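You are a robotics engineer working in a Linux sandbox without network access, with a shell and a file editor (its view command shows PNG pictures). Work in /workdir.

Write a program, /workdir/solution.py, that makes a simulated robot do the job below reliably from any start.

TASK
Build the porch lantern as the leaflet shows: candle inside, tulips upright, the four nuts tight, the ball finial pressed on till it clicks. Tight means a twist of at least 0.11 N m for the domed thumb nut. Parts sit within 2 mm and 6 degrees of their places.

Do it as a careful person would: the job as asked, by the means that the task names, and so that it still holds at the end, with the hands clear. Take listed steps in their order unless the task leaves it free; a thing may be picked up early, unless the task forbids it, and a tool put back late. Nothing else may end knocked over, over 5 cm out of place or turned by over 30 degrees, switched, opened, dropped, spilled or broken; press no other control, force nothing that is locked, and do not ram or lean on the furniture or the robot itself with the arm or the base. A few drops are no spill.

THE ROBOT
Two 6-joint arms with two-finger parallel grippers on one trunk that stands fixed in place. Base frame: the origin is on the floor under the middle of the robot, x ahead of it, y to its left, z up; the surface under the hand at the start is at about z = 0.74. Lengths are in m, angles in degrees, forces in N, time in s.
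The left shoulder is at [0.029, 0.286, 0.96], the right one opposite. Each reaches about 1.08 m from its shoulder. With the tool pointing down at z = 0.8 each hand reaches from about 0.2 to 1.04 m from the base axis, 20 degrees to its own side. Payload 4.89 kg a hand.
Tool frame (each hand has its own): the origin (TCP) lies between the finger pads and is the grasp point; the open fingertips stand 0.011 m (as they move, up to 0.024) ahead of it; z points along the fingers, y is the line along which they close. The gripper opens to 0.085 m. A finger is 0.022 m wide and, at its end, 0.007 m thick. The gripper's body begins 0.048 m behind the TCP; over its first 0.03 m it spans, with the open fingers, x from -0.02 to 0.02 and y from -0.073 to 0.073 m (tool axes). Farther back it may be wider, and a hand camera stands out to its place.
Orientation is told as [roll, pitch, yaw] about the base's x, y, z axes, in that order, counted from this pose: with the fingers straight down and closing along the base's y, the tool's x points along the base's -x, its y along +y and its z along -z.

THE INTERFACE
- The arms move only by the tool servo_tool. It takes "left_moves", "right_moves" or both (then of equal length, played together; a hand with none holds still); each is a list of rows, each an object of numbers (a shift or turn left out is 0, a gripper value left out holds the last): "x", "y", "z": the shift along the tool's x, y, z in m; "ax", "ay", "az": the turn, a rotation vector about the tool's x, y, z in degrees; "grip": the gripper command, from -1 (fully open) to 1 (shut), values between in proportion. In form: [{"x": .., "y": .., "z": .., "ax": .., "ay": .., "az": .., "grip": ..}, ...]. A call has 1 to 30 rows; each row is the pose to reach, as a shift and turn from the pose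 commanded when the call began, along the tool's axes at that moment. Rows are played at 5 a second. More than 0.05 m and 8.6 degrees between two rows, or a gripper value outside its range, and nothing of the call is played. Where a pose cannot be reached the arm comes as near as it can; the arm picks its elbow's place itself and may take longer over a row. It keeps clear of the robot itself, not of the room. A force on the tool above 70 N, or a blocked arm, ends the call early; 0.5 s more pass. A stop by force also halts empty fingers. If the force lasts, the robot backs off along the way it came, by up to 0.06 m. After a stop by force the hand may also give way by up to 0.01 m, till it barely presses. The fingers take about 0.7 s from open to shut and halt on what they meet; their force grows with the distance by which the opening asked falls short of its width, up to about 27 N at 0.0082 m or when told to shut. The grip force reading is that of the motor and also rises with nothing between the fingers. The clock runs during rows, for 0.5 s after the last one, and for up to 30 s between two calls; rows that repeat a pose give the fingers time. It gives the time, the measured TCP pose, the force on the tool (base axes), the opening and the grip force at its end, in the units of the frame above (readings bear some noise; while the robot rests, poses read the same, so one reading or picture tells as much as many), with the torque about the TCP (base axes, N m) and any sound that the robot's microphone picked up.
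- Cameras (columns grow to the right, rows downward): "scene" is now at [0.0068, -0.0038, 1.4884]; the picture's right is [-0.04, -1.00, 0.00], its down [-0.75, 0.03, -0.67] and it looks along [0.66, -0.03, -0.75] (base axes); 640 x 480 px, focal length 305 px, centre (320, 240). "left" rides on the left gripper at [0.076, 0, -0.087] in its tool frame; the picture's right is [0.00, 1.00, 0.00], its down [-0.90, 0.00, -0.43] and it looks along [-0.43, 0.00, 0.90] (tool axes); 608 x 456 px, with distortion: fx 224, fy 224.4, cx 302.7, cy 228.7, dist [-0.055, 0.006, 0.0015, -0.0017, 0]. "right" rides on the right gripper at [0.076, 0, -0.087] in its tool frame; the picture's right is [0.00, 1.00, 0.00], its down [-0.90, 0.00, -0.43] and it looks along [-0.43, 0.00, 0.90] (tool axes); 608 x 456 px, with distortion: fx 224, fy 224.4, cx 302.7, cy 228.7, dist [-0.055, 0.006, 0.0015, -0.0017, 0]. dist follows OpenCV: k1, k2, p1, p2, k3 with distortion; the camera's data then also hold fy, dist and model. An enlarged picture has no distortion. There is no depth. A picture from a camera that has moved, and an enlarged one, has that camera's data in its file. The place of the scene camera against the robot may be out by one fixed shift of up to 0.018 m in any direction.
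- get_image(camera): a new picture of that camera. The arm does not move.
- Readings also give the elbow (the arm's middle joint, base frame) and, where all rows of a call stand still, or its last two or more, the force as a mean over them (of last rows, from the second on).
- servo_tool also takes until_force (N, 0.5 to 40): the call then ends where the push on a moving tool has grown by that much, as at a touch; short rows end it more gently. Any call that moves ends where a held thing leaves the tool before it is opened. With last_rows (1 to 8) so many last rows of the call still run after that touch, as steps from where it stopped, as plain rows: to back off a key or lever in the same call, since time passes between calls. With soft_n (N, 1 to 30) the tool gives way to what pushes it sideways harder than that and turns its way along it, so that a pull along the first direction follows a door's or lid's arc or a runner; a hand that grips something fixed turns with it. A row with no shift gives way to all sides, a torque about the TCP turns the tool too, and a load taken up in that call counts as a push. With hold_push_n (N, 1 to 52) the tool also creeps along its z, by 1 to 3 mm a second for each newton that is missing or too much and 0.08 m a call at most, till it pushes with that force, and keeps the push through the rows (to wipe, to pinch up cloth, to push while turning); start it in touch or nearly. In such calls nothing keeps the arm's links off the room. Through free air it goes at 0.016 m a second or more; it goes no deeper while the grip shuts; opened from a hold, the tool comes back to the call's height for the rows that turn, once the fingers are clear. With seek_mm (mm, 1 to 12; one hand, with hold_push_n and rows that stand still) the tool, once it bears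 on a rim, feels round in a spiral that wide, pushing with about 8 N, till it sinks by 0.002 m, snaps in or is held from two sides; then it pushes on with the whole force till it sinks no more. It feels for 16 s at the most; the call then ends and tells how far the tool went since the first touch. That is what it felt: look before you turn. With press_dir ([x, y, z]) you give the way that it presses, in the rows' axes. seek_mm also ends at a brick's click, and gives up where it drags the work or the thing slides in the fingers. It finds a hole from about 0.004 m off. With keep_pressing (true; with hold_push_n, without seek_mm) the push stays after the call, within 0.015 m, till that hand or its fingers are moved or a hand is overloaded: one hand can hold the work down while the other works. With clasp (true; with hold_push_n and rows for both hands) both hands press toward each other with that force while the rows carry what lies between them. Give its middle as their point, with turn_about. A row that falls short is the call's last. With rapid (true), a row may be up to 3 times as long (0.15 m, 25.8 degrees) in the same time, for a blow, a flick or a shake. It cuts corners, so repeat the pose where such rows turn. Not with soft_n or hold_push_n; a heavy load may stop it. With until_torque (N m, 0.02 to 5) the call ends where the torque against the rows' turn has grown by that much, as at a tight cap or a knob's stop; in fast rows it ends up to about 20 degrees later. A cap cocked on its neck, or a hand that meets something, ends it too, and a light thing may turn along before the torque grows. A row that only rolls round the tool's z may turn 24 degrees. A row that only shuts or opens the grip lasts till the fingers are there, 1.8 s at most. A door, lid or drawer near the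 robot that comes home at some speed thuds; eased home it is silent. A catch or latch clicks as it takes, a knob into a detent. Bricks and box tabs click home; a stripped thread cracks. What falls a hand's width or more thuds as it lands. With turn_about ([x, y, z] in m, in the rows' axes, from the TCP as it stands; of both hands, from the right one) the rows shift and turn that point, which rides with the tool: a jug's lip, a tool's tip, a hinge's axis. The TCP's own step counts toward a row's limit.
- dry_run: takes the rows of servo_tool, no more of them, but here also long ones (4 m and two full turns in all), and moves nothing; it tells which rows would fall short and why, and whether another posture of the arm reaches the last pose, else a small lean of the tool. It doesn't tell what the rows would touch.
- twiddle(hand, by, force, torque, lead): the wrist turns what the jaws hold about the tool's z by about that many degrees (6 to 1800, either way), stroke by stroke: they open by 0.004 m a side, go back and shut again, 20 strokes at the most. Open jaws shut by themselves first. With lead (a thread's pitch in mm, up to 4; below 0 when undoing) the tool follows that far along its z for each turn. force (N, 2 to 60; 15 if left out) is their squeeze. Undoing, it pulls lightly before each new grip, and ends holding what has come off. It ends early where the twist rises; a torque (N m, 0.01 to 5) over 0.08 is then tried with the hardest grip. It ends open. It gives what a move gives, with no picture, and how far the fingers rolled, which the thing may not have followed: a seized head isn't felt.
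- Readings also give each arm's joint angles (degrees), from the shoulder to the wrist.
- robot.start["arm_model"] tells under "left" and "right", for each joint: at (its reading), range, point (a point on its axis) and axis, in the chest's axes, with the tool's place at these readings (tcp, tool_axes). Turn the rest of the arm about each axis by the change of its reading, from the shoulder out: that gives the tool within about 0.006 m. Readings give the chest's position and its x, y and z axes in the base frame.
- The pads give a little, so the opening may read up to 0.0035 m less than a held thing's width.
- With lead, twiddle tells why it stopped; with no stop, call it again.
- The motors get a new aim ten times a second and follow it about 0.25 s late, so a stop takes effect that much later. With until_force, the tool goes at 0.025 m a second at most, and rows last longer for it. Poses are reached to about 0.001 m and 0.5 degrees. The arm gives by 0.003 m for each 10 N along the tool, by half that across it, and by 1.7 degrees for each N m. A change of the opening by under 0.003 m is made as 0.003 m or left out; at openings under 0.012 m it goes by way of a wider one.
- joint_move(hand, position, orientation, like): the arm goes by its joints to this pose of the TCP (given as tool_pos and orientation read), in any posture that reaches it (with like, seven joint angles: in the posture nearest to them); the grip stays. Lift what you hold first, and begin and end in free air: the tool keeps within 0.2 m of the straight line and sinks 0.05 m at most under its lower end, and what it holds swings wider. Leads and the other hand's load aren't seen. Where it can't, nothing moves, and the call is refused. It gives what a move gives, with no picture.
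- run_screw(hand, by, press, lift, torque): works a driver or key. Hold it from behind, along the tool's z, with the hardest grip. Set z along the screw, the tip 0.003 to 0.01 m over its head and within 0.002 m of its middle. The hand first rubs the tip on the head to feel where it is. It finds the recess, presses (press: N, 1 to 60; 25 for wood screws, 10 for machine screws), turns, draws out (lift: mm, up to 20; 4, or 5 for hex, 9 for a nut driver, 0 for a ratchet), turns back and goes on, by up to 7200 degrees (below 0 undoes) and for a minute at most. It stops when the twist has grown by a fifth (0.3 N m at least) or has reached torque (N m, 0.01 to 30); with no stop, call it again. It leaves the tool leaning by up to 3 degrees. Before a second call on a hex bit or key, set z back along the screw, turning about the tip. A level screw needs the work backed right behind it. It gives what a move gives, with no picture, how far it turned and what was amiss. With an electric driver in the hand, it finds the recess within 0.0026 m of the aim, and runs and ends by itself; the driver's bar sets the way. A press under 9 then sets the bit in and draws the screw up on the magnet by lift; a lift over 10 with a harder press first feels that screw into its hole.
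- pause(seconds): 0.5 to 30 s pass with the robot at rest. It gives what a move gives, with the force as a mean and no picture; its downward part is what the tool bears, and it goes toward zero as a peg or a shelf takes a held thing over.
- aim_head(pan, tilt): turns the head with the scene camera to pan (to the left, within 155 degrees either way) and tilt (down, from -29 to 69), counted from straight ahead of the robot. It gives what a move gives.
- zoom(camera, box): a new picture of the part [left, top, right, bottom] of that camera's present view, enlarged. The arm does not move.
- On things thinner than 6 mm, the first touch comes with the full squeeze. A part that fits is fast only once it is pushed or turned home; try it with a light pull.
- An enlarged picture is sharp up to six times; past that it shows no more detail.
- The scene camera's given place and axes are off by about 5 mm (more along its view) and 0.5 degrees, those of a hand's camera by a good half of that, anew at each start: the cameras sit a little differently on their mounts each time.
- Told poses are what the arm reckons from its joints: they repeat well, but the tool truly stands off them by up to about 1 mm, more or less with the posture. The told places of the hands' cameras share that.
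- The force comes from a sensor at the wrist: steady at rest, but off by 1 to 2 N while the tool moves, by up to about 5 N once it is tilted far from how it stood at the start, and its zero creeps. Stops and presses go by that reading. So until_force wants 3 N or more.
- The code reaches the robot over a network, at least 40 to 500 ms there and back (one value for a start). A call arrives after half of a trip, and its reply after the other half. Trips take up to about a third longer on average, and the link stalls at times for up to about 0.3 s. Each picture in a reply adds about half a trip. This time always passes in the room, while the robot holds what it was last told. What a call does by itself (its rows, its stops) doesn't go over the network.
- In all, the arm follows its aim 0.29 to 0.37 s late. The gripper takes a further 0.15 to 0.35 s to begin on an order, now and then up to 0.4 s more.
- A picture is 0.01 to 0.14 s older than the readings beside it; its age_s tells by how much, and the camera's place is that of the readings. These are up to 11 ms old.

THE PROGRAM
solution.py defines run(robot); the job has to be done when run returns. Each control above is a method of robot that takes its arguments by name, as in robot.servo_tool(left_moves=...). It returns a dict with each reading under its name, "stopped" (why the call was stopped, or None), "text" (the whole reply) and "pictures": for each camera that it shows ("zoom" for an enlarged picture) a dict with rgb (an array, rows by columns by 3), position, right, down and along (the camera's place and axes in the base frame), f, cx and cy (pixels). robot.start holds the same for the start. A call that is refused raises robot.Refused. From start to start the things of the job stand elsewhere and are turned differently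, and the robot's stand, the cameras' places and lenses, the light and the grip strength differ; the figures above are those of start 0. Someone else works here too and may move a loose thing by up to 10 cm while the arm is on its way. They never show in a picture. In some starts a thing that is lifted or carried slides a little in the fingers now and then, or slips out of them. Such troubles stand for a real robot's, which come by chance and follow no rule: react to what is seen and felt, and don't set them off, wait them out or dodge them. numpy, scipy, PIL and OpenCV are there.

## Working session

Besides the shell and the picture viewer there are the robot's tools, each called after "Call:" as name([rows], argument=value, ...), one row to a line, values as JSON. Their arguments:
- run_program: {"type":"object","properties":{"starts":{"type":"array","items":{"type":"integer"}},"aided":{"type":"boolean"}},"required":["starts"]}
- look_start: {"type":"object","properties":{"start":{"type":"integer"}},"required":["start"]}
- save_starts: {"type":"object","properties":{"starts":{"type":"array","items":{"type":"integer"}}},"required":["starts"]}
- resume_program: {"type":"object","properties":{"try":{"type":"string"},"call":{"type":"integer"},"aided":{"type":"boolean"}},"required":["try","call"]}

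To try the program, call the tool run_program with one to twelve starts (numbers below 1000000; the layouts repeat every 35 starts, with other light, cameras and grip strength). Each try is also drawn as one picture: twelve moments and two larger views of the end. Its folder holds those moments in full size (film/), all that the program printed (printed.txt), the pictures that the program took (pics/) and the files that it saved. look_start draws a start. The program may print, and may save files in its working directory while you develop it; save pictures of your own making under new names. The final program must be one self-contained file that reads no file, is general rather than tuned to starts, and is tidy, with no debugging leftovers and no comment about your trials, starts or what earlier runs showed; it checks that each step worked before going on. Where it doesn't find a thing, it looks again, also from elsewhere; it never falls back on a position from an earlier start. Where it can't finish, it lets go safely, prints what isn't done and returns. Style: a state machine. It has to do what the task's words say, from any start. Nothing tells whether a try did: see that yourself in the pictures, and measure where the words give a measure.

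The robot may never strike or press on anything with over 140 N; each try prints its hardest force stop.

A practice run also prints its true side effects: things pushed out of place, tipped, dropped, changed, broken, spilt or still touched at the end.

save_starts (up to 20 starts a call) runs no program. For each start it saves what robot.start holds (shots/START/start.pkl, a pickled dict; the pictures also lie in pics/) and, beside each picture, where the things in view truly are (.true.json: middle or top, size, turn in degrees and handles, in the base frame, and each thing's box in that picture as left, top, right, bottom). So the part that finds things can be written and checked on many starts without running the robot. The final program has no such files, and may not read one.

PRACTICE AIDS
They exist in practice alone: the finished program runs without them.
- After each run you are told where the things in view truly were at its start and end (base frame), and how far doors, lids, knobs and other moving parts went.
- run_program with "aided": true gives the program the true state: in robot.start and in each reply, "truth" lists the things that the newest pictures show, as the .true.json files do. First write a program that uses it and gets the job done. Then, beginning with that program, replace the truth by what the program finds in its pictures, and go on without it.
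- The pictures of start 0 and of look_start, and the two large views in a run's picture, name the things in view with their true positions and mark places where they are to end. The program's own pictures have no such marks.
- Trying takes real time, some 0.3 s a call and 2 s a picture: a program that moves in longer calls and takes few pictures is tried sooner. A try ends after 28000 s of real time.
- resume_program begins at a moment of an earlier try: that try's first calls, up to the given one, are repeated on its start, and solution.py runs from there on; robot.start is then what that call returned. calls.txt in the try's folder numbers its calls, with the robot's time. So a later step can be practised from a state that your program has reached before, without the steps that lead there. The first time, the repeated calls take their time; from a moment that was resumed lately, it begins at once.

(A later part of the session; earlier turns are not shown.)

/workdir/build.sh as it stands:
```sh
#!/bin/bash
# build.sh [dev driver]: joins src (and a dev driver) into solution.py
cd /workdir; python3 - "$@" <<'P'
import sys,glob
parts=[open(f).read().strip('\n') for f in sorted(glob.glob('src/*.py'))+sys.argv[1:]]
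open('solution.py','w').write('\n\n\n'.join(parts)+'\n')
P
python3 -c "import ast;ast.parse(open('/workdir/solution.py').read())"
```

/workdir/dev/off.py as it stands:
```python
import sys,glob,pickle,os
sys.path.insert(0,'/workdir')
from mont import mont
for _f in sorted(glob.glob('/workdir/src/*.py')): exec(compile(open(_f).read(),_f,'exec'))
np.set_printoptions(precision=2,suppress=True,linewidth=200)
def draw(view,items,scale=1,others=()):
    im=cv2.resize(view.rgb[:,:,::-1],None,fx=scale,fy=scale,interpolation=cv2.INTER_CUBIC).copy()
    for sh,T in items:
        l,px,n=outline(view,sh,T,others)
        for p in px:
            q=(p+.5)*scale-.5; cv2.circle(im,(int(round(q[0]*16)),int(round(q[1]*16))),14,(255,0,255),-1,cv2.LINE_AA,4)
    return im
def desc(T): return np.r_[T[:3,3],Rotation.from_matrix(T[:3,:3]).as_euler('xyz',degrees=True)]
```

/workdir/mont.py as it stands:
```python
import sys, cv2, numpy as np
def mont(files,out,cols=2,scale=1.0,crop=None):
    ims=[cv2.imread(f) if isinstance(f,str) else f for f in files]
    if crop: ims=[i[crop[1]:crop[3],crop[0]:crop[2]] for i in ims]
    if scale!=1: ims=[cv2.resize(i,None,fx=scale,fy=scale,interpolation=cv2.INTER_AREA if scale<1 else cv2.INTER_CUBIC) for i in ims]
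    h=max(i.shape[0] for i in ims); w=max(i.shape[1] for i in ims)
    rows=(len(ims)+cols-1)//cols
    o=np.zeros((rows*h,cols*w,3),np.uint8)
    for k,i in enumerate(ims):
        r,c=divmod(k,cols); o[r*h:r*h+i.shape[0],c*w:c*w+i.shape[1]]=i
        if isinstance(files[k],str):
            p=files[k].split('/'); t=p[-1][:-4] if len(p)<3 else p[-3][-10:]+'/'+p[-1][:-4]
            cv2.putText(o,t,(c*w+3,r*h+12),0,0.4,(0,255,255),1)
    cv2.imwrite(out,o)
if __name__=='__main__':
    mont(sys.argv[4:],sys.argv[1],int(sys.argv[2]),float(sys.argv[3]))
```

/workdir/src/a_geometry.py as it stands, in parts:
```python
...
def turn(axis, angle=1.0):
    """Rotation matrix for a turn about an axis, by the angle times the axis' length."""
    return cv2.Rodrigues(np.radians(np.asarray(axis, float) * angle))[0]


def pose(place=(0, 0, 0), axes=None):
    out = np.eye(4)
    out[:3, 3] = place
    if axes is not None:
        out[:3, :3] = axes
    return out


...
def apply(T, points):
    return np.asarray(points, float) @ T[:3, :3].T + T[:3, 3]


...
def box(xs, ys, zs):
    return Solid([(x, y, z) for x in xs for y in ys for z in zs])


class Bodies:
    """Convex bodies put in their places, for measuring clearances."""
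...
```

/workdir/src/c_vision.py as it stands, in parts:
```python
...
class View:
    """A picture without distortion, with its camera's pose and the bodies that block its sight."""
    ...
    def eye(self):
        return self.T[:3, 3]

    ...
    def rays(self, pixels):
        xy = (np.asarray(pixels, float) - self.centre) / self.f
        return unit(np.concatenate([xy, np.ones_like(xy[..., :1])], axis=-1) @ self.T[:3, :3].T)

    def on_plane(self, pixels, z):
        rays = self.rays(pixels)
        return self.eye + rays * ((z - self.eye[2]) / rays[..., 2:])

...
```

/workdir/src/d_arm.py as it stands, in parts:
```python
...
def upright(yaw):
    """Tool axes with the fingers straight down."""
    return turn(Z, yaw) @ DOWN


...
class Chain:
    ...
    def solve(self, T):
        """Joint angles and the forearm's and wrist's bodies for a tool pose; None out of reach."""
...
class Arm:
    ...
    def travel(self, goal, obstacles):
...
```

```bash
cd /workdir && cat > dev/e5.py <<'P'
import pickle
def run(robot):
    rd=dict(robot.start); arms={s:Arm(robot,rd,s) for s in('left','right')}; none=Bodies([([box((0,1),(0,1),(0,1))],np.eye(4))])
    out=[]
    L,R=arms['left'],arms['right']
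    L.travel(pose((380,200,1000),upright(0)),none)
    for pan,tilt in((35,10),(70,10),(100,20),(-50,15),(-90,20)):
        robot.aim_head(pan=pan,tilt=tilt)
        out.append(robot.get_image(camera='scene')['pictures']['scene'])
    for p in((600,-200,1150),(750,-100,1200)):
        R.travel(pose(p,upright(-90)@turn(Y,-55)),none)
        out.append(robot.get_image(camera='right')['pictures']['right'])
        print(robot.dry_run(right_moves=[dict(x=0.02,z=0.01),dict(x=0.9)]))
    pickle.dump(out,open('wall.pkl','wb'))
P
./build.sh dev/e5.py
```

```text
(no output)
```

Call:
run_program(starts=[22], aided=true)

```text
start 22: the program crashed; ended at 21 s after 15 calls; force stops 0; side effects: none; picture: runs/008_start22/film.png
truly, at the start (base frame, m): lantern base middle [0.554, -0.05, 0.828], turned 180.0 degrees; candle holder middle [0.497, -0.33, 0.758], turned 162.0 degrees; battery candle middle [0.42, 0.026, 0.776], turned 110.0 degrees; grooved corner post middle [0.595, 0.08, 0.809], turned -90.0 degrees; tulip panel middle [0.57, -0.2, 0.807], turned -90.0 degrees; grooved corner post middle [0.675, 0.08, 0.809], turned -90.0 degrees; tulip panel middle [0.615, -0.2, 0.807], turned -90.0 degrees; grooved corner post middle [0.595, 0.14, 0.809], turned 0.0 degrees; tulip panel middle [0.66, -0.2, 0.807], turned -90.0 degrees; grooved corner post middle [0.675, 0.14, 0.809], turned 0.0 degrees; tulip panel middle [0.705, -0.2, 0.807], turned -90.0 degrees; lantern top frame middle [0.67, 0.255, 0.766], turned -90.0 degrees; lantern roof middle [0.758, -0.362, 0.779], turned -41.0 degrees; domed thumb nut middle [0.538, -0.245, 0.756], turned -53.0 degrees; domed thumb nut middle [0.669, 0.018, 0.756], turned 45.0 degrees; domed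 thumb nut middle [0.548, 0.136, 0.756], turned 80.0 degrees
truly, at the end (base frame, m): lantern base middle [0.554, -0.05, 0.828], turned 180.0 degrees; candle holder middle [0.497, -0.33, 0.758], turned 162.0 degrees; battery candle middle [0.42, 0.026, 0.776], turned 110.0 degrees; grooved corner post middle [0.595, 0.08, 0.809], turned -90.0 degrees; tulip panel middle [0.57, -0.2, 0.807], turned -90.0 degrees; grooved corner post middle [0.675, 0.08, 0.809], turned -90.0 degrees; tulip panel middle [0.615, -0.2, 0.807], turned -90.0 degrees; grooved corner post middle [0.595, 0.14, 0.809], turned 0.0 degrees; tulip panel middle [0.66, -0.2, 0.807], turned -90.0 degrees; grooved corner post middle [0.675, 0.14, 0.809], turned 0.0 degrees; tulip panel middle [0.705, -0.2, 0.807], turned -90.0 degrees; lantern top frame middle [0.67, 0.255, 0.766], turned -90.0 degrees; lantern roof middle [0.758, -0.362, 0.779], turned -41.0 degrees; domed thumb nut middle [0.538, -0.245, 0.756], turned -53.0 degrees; domed thumb nut middle [0.669, 0.018, 0.756], turned 45.0 degrees; domed thumb nut middle [0.548, 0.136, 0.756], turned 80.0 degrees
 'yaw': -90.0, 'tilt': 0, 'foot_top_z': [0.749, 0.869]}, {'name': 'tulip panel', 'centre': [0.57, -0.2, 0.807], 'size': [0.087, 0.005, 0.116], 'yaw': -90.0, 'tilt': 0, 'foot_top_z': [0.749, 0.865]}, {'name': 'grooved corner post', 'centre': [0.675, 0.08, 0.809], 'size': [0.022, 0.022, 0.12], 'yaw': -90.0, 'tilt': 0, 'foot_top_z': [0.749, 0.869]}, {'name': 'tulip panel', 'centre': [0.615, -0.2, 0.807], 'size': [0.087, 0.005, 0.116], 'yaw': -90.0, 'tilt': 0, 'foot_top_z': [0.749, 0.865]}, {'name': 'grooved corner post', 'centre': [0.595, 0.14, 0.809], 'size': [0.022, 0.022, 0.12], 'yaw': 0.0, 'tilt': 0, 'foot_top_z': [0.749, 0.869]}, {'name':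 'tulip panel', 'centre': [0.66, -0.2, 0.807], 'size': [0.087, 0.005, 0.116], 'yaw': -90.0, 'tilt': 0, 'foot_top_z': [0.749, 0.865]}, {'name': 'grooved corner post', 'centre': [0.675, 0.14, 0.809], 'size': [0.022, 0.022, 0.12], 'yaw': 0.0, 'tilt': 0, 'foot_top_z': [0.749, 0.869]}, {'name': 'tulip panel', 'centre': [0.705, -0.2, 0.807], 'size': [0.087, 0.005, 0.116], 'yaw': -90.0, 'tilt': 0, 'foot_top_z': [0.749, 0.865]}, {'name': 'lantern top frame', 'centre': [0.67, 0.255, 0.766], 'size': [0.134, 0.134, 0.01], 'yaw': -90.0, 'tilt': 0, 'foot_top_z': [0.761, 0.771]}, {'name': 'lantern roof', 'centre': [0.758, -0.362, 0.779], 'size': [0.078, 0.078, 0.063], 'yaw': -41.0, 'tilt': 12, 'foot_top_z': [0.737, 0.822]}, {'name': 'domed thumb nut', 'centre': [0.538, -0.245, 0.756], 'size': [0.016, 0.016, 0.021], 'yaw': -53.0, 'tilt': 90, 'foot_top_z': [0.746, 0.767]}, {'name': 'domed thumb nut', 'centre': [0.669, 0.018, 0.756], 'size': [0.016, 0.016, 0.021], 'yaw': 45.0, 'tilt': 90, 'foot_top_z': [0.746, 0.767]}, {'name': 'domed thumb nut', 'centre': [0.548, 0.136, 0.756], 'size': [0.016, 0.016, 0.021], 'yaw': 80.0, 'tilt': 90, 'foot_top_z': [0.746, 0.767]}], 'pictures': {}}
Traceback (most recent call last):
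  File "solution.py", line 1175, in run
    R.travel(pose(p,upright(-90)@turn(Y,-55)),none)
    ~~~~~~~~^^^^^^^^^^^^^^^^^^^^^^^^^^^^^^^^^^^^^^^
  File "solution.py", line 939, in travel
    stop = self.play(self.route(goal, obstacles))
                     ~~~~~~~~~~^^^^^^^^^^^^^^^^^
  File "solution.py", line 936, in route
    raise Trouble("no clear way for the arm")
<run_path>.Trouble: no clear way for the arm
```

```bash
cd /workdir && ls runs/008_start22/pics; cut -c1-1500 runs/008_start22/printed.txt | head -5; python3 mont.py tmp/a.png 3 0.8 runs/008_start22/pics/*.png
```

```text
000_left.json
000_left.png
000_right.json
000_right.png
000_scene.json
000_scene.png
003_scene.json
003_scene.png
005_scene.json
005_scene.png
007_scene.json
007_scene.png
009_scene.json
009_scene.png
011_scene.json
011_scene.png
015_right.json
015_right.png
{'stopped': None, 'text': 'right hand would fall short: row 2 (row 2: joint 3 at its end (1 is at the shoulder); short by 0.368 m and 0.0 degrees; no clear posture reaches the last pose from here)', 'right hand would fall short': 'row 2 (row 2: joint 3 at its end (1 is at the shoulder); short by 0.368 m and 0.0 degrees; no clear posture reaches the last pose from here)', 'truth': [{'name': 'lantern base', 'centre': [0.554, -0.05, 0.828], 'size': [0.134, 0.134, 0.158], 'yaw': 180.0, 'tilt': 0, 'foot_top_z': [0.749, 0.907]}, {'name': 'candle holder', 'centre': [0.497, -0.33, 0.758], 'size': [0.044, 0.044, 0.018], 'yaw': 162.0, 'tilt': 0, 'foot_top_z': [0.749, 0.767]}, {'name': 'battery candle', 'centre': [0.42, 0.026, 0.776], 'size': [0.038, 0.038, 0.063], 'yaw': 110.0, 'tilt': 18, 'foot_top_z': [0.738, 0.813]}, {'name': 'grooved corner post', 'centre': [0.595, 0.08, 0.809], 'size': [0.022, 0.022, 0.12], 'yaw': -90.0, 'tilt': 0, 'foot_top_z':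 [0.749, 0.869]}, {'name': 'tulip panel', 'centre': [0.57, -0.2, 0.807], 'size': [0.087, 0.005, 0.116], 'yaw': -90.0, 'tilt': 0, 'foot_top_z': [0.749, 0.865]}, {'name': 'grooved corner post', 'centre': [0.675, 0.08, 0.809], 'size': [0.022, 0.022, 0.12], 'yaw': -90.0, 'tilt': 0, 'foot_top_z': [0.749, 0.869]}, {'name': 'tulip panel', 'centre': [0.615, -0.2, 0.807], 'size': [0.087, 0.005, 0.116], 'yaw': -90.0, 'tilt': 0, 'foot_top_z': [0.749, 0.865]}, {'name': 'grooved corner post', 'centre': [0.595, 0.14, 0.809], 'size': [0.022, 0.022, 0.12],
Traceback (most recent call last):
```

View /workdir/tmp/a.png

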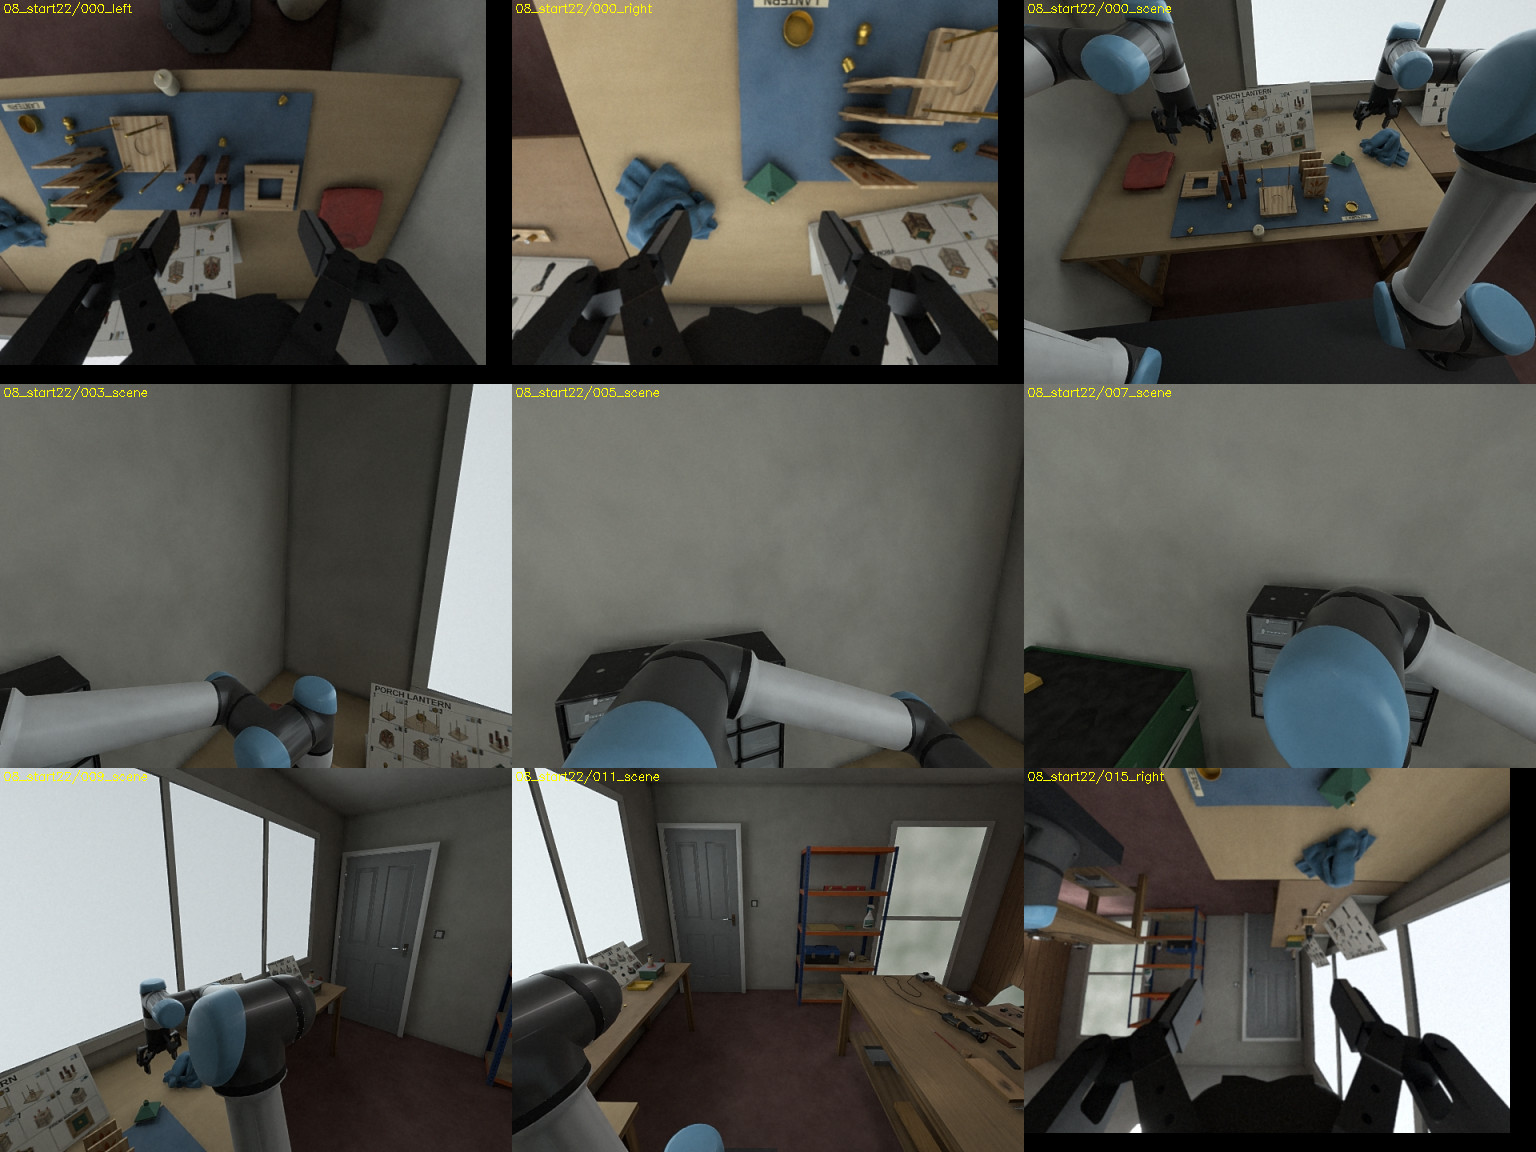

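```bash
cd /workdir && python3 - <<'P'
import cv2,numpy as np
ims=[cv2.imread(f'runs/008_start22/pics/{n}_scene.png') for n in('003','005','007')]
ims=[np.clip(255*(i/255.)**0.6,0,255).astype(np.uint8)[220:] for i in ims]
o=np.vstack([cv2.resize(i,None,fx=2,fy=2,interpolation=cv2.INTER_CUBIC) for i in ims])
cv2.imwrite('tmp/a.png',o)
P
cat runs/008_start22/pics/005_scene.json
```

```text
{"position": [-0.047, 0.1074, 1.5602], "right": [0.94, -0.3412, 0.0], "down": [-0.0593, -0.1634, -0.9848], "along": [0.3361, 0.9257, -0.1738], "f": 294.3, "cx": 320.0, "cy": 240.0, "age_s": 0.015}
```

View /workdir/tmp/a.png

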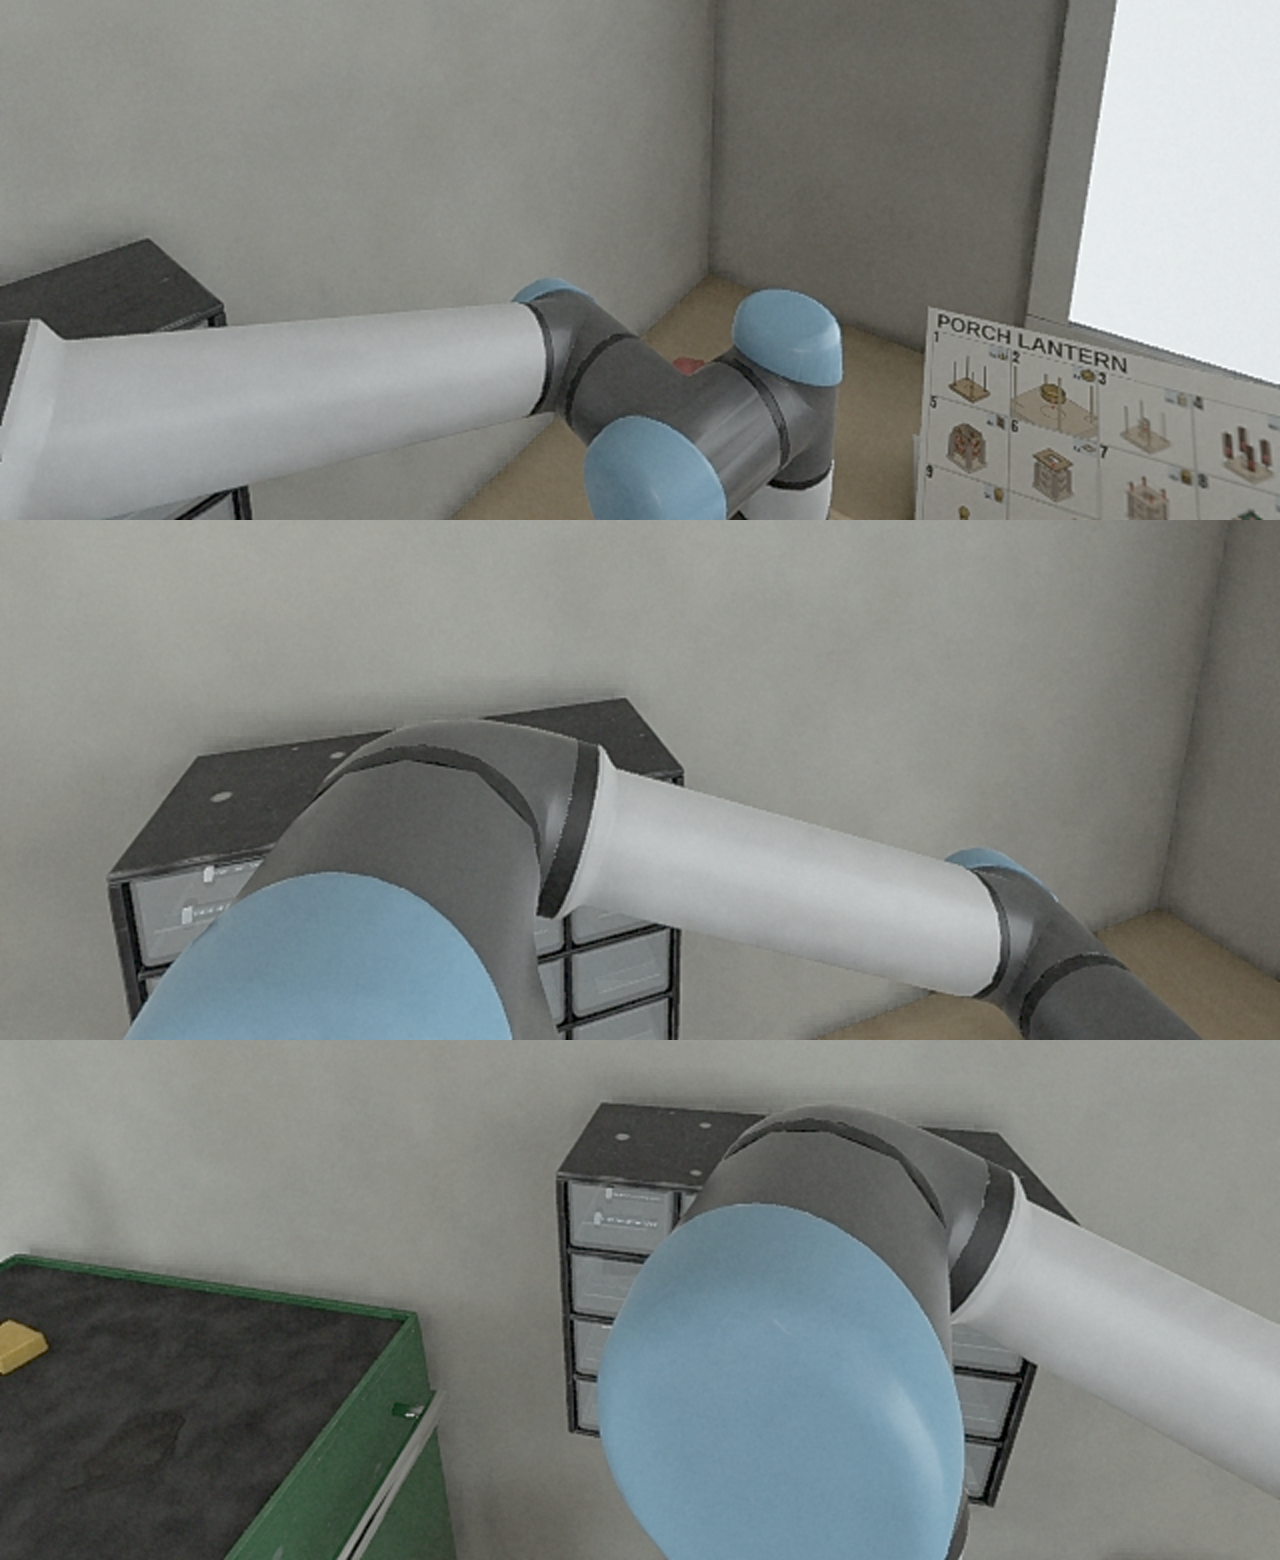

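```bash
cd /workdir/dev && python3 - <<'P'
from off import *
import json
def V(n):
    j=json.load(open(f'/workdir/runs/008_start22/pics/{n}_scene.json')); j['rgb']=np.zeros((480,640,3),np.uint8); return View(j)
a,b,c=V('003'),V('005'),V('007')
def px(u,v,k): return np.array([u/2,(v-520*k)/2+220])
print('corner',a.on_plane(px(712,272,0),741),b.on_plane(px(1158,910,1),741), a.on_plane(px(455,518,0),741))
wy=a.on_plane(px(455,518,0),741)[1]
def onwall(v,p,y): r=v.rays(p); return v.eye+r*(y-v.eye[1])/r[1]
for v,p in((b,px(626,698,1)),(b,px(198,757,1)),(a,px(148,240,0)),(c,px(603,1104,2)),(c,px(1000,1133,2))): print('back',onwall(v,p,wy))
z=onwall(b,px(626,698,1),wy)[2]
for v,p in((b,px(684,770,1)),(b,px(108,877,1)),(a,px(223,307,0)),(c,px(556,1173,2))): print('front',v.on_plane(p,z))
fy=b.on_plane(px(684,770,1),z)[1]
print('bottom',onwall(c,px(570,1430,2),fy),onwall(c,px(993,1505,2),fy))
st=pickle.load(open('/workdir/shots/22/start.pkl','rb'))
class R: start=st
A=Arm(R,dict(st),'left')
for p in((380,520,1090),(450,500,1080),(380,200,1000),(300,330,1050),(700,330,800),(450,400,800),(300,400,800)):
    ang,links=A.chain.solve(pose(p,upright(0))); print(p,ang,[apply(T,s[0].corners).max(axis=0)[1].round() for s,T in links], apply(links[0][1],(0,0,380)))
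P
```

```text
corner [1202.19  679.51  741.  ] [1168.81  675.05  741.  ] [438.09 686.15 741.  ]
back [ 147.9   686.15 1297.31]
back [-246.45  686.15 1300.68]
back [ 151.48  686.15 1299.28]
back [-247.64  686.15 1295.47]
back [ 149.56  686.15 1293.71]
front [ 145.94  527.07 1297.31]
front [-249.6   533.93 1297.31]
front [ 150.4   529.24 1297.31]
front [-250.39  528.17 1297.31]
bottom [-250.08  527.07 1006.02] [143.47 527.07 998.99]
(380, 520, 1090) [-40.93 -25.74 117.31  91.58  90.   -40.92] [np.float64(615.0), np.float64(552.0), np.float64(625.0)] [ -65.8   301.66 1342.58]
(450, 500, 1080) [-31.27 -15.6  112.53  96.93  90.   -31.27] [np.float64(619.0), np.float64(537.0), np.float64(632.0)] [ -23.85  360.88 1367.97]
(380, 200, 1000) [ 14.31 -14.37 123.68 109.32  90.    14.32] [np.float64(486.0), np.float64(282.0), np.float64(419.0)] [ -32.94  436.48 1367.81]
(300, 330, 1050) [-10.98 -40.05 129.07  89.02  90.   -10.98] [np.float64(490.0), np.float64(372.0), np.float64(505.0)] [-195.37  363.32 1285.63]
(700, 330, 800) [ -3.97  35.06  97.63 132.7   90.    -3.96] [np.float64(498.0), np.float64(373.0), np.float64(515.0)] [ 312.87  430.52 1299.76]
(450, 400, 800) [-17.15   9.15 140.3  149.45  90.   -17.14] [np.float64(544.0), np.float64(441.0), np.float64(564.0)] [ 132.47  435.03 1369.32]
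(300, 400, 800) [-29.07 -15.9  162.36 146.46  90.   -29.06] [np.float64(520.0), np.float64(438.0), np.float64(538.0)] [ -32.59  360.53 1358.82]
```

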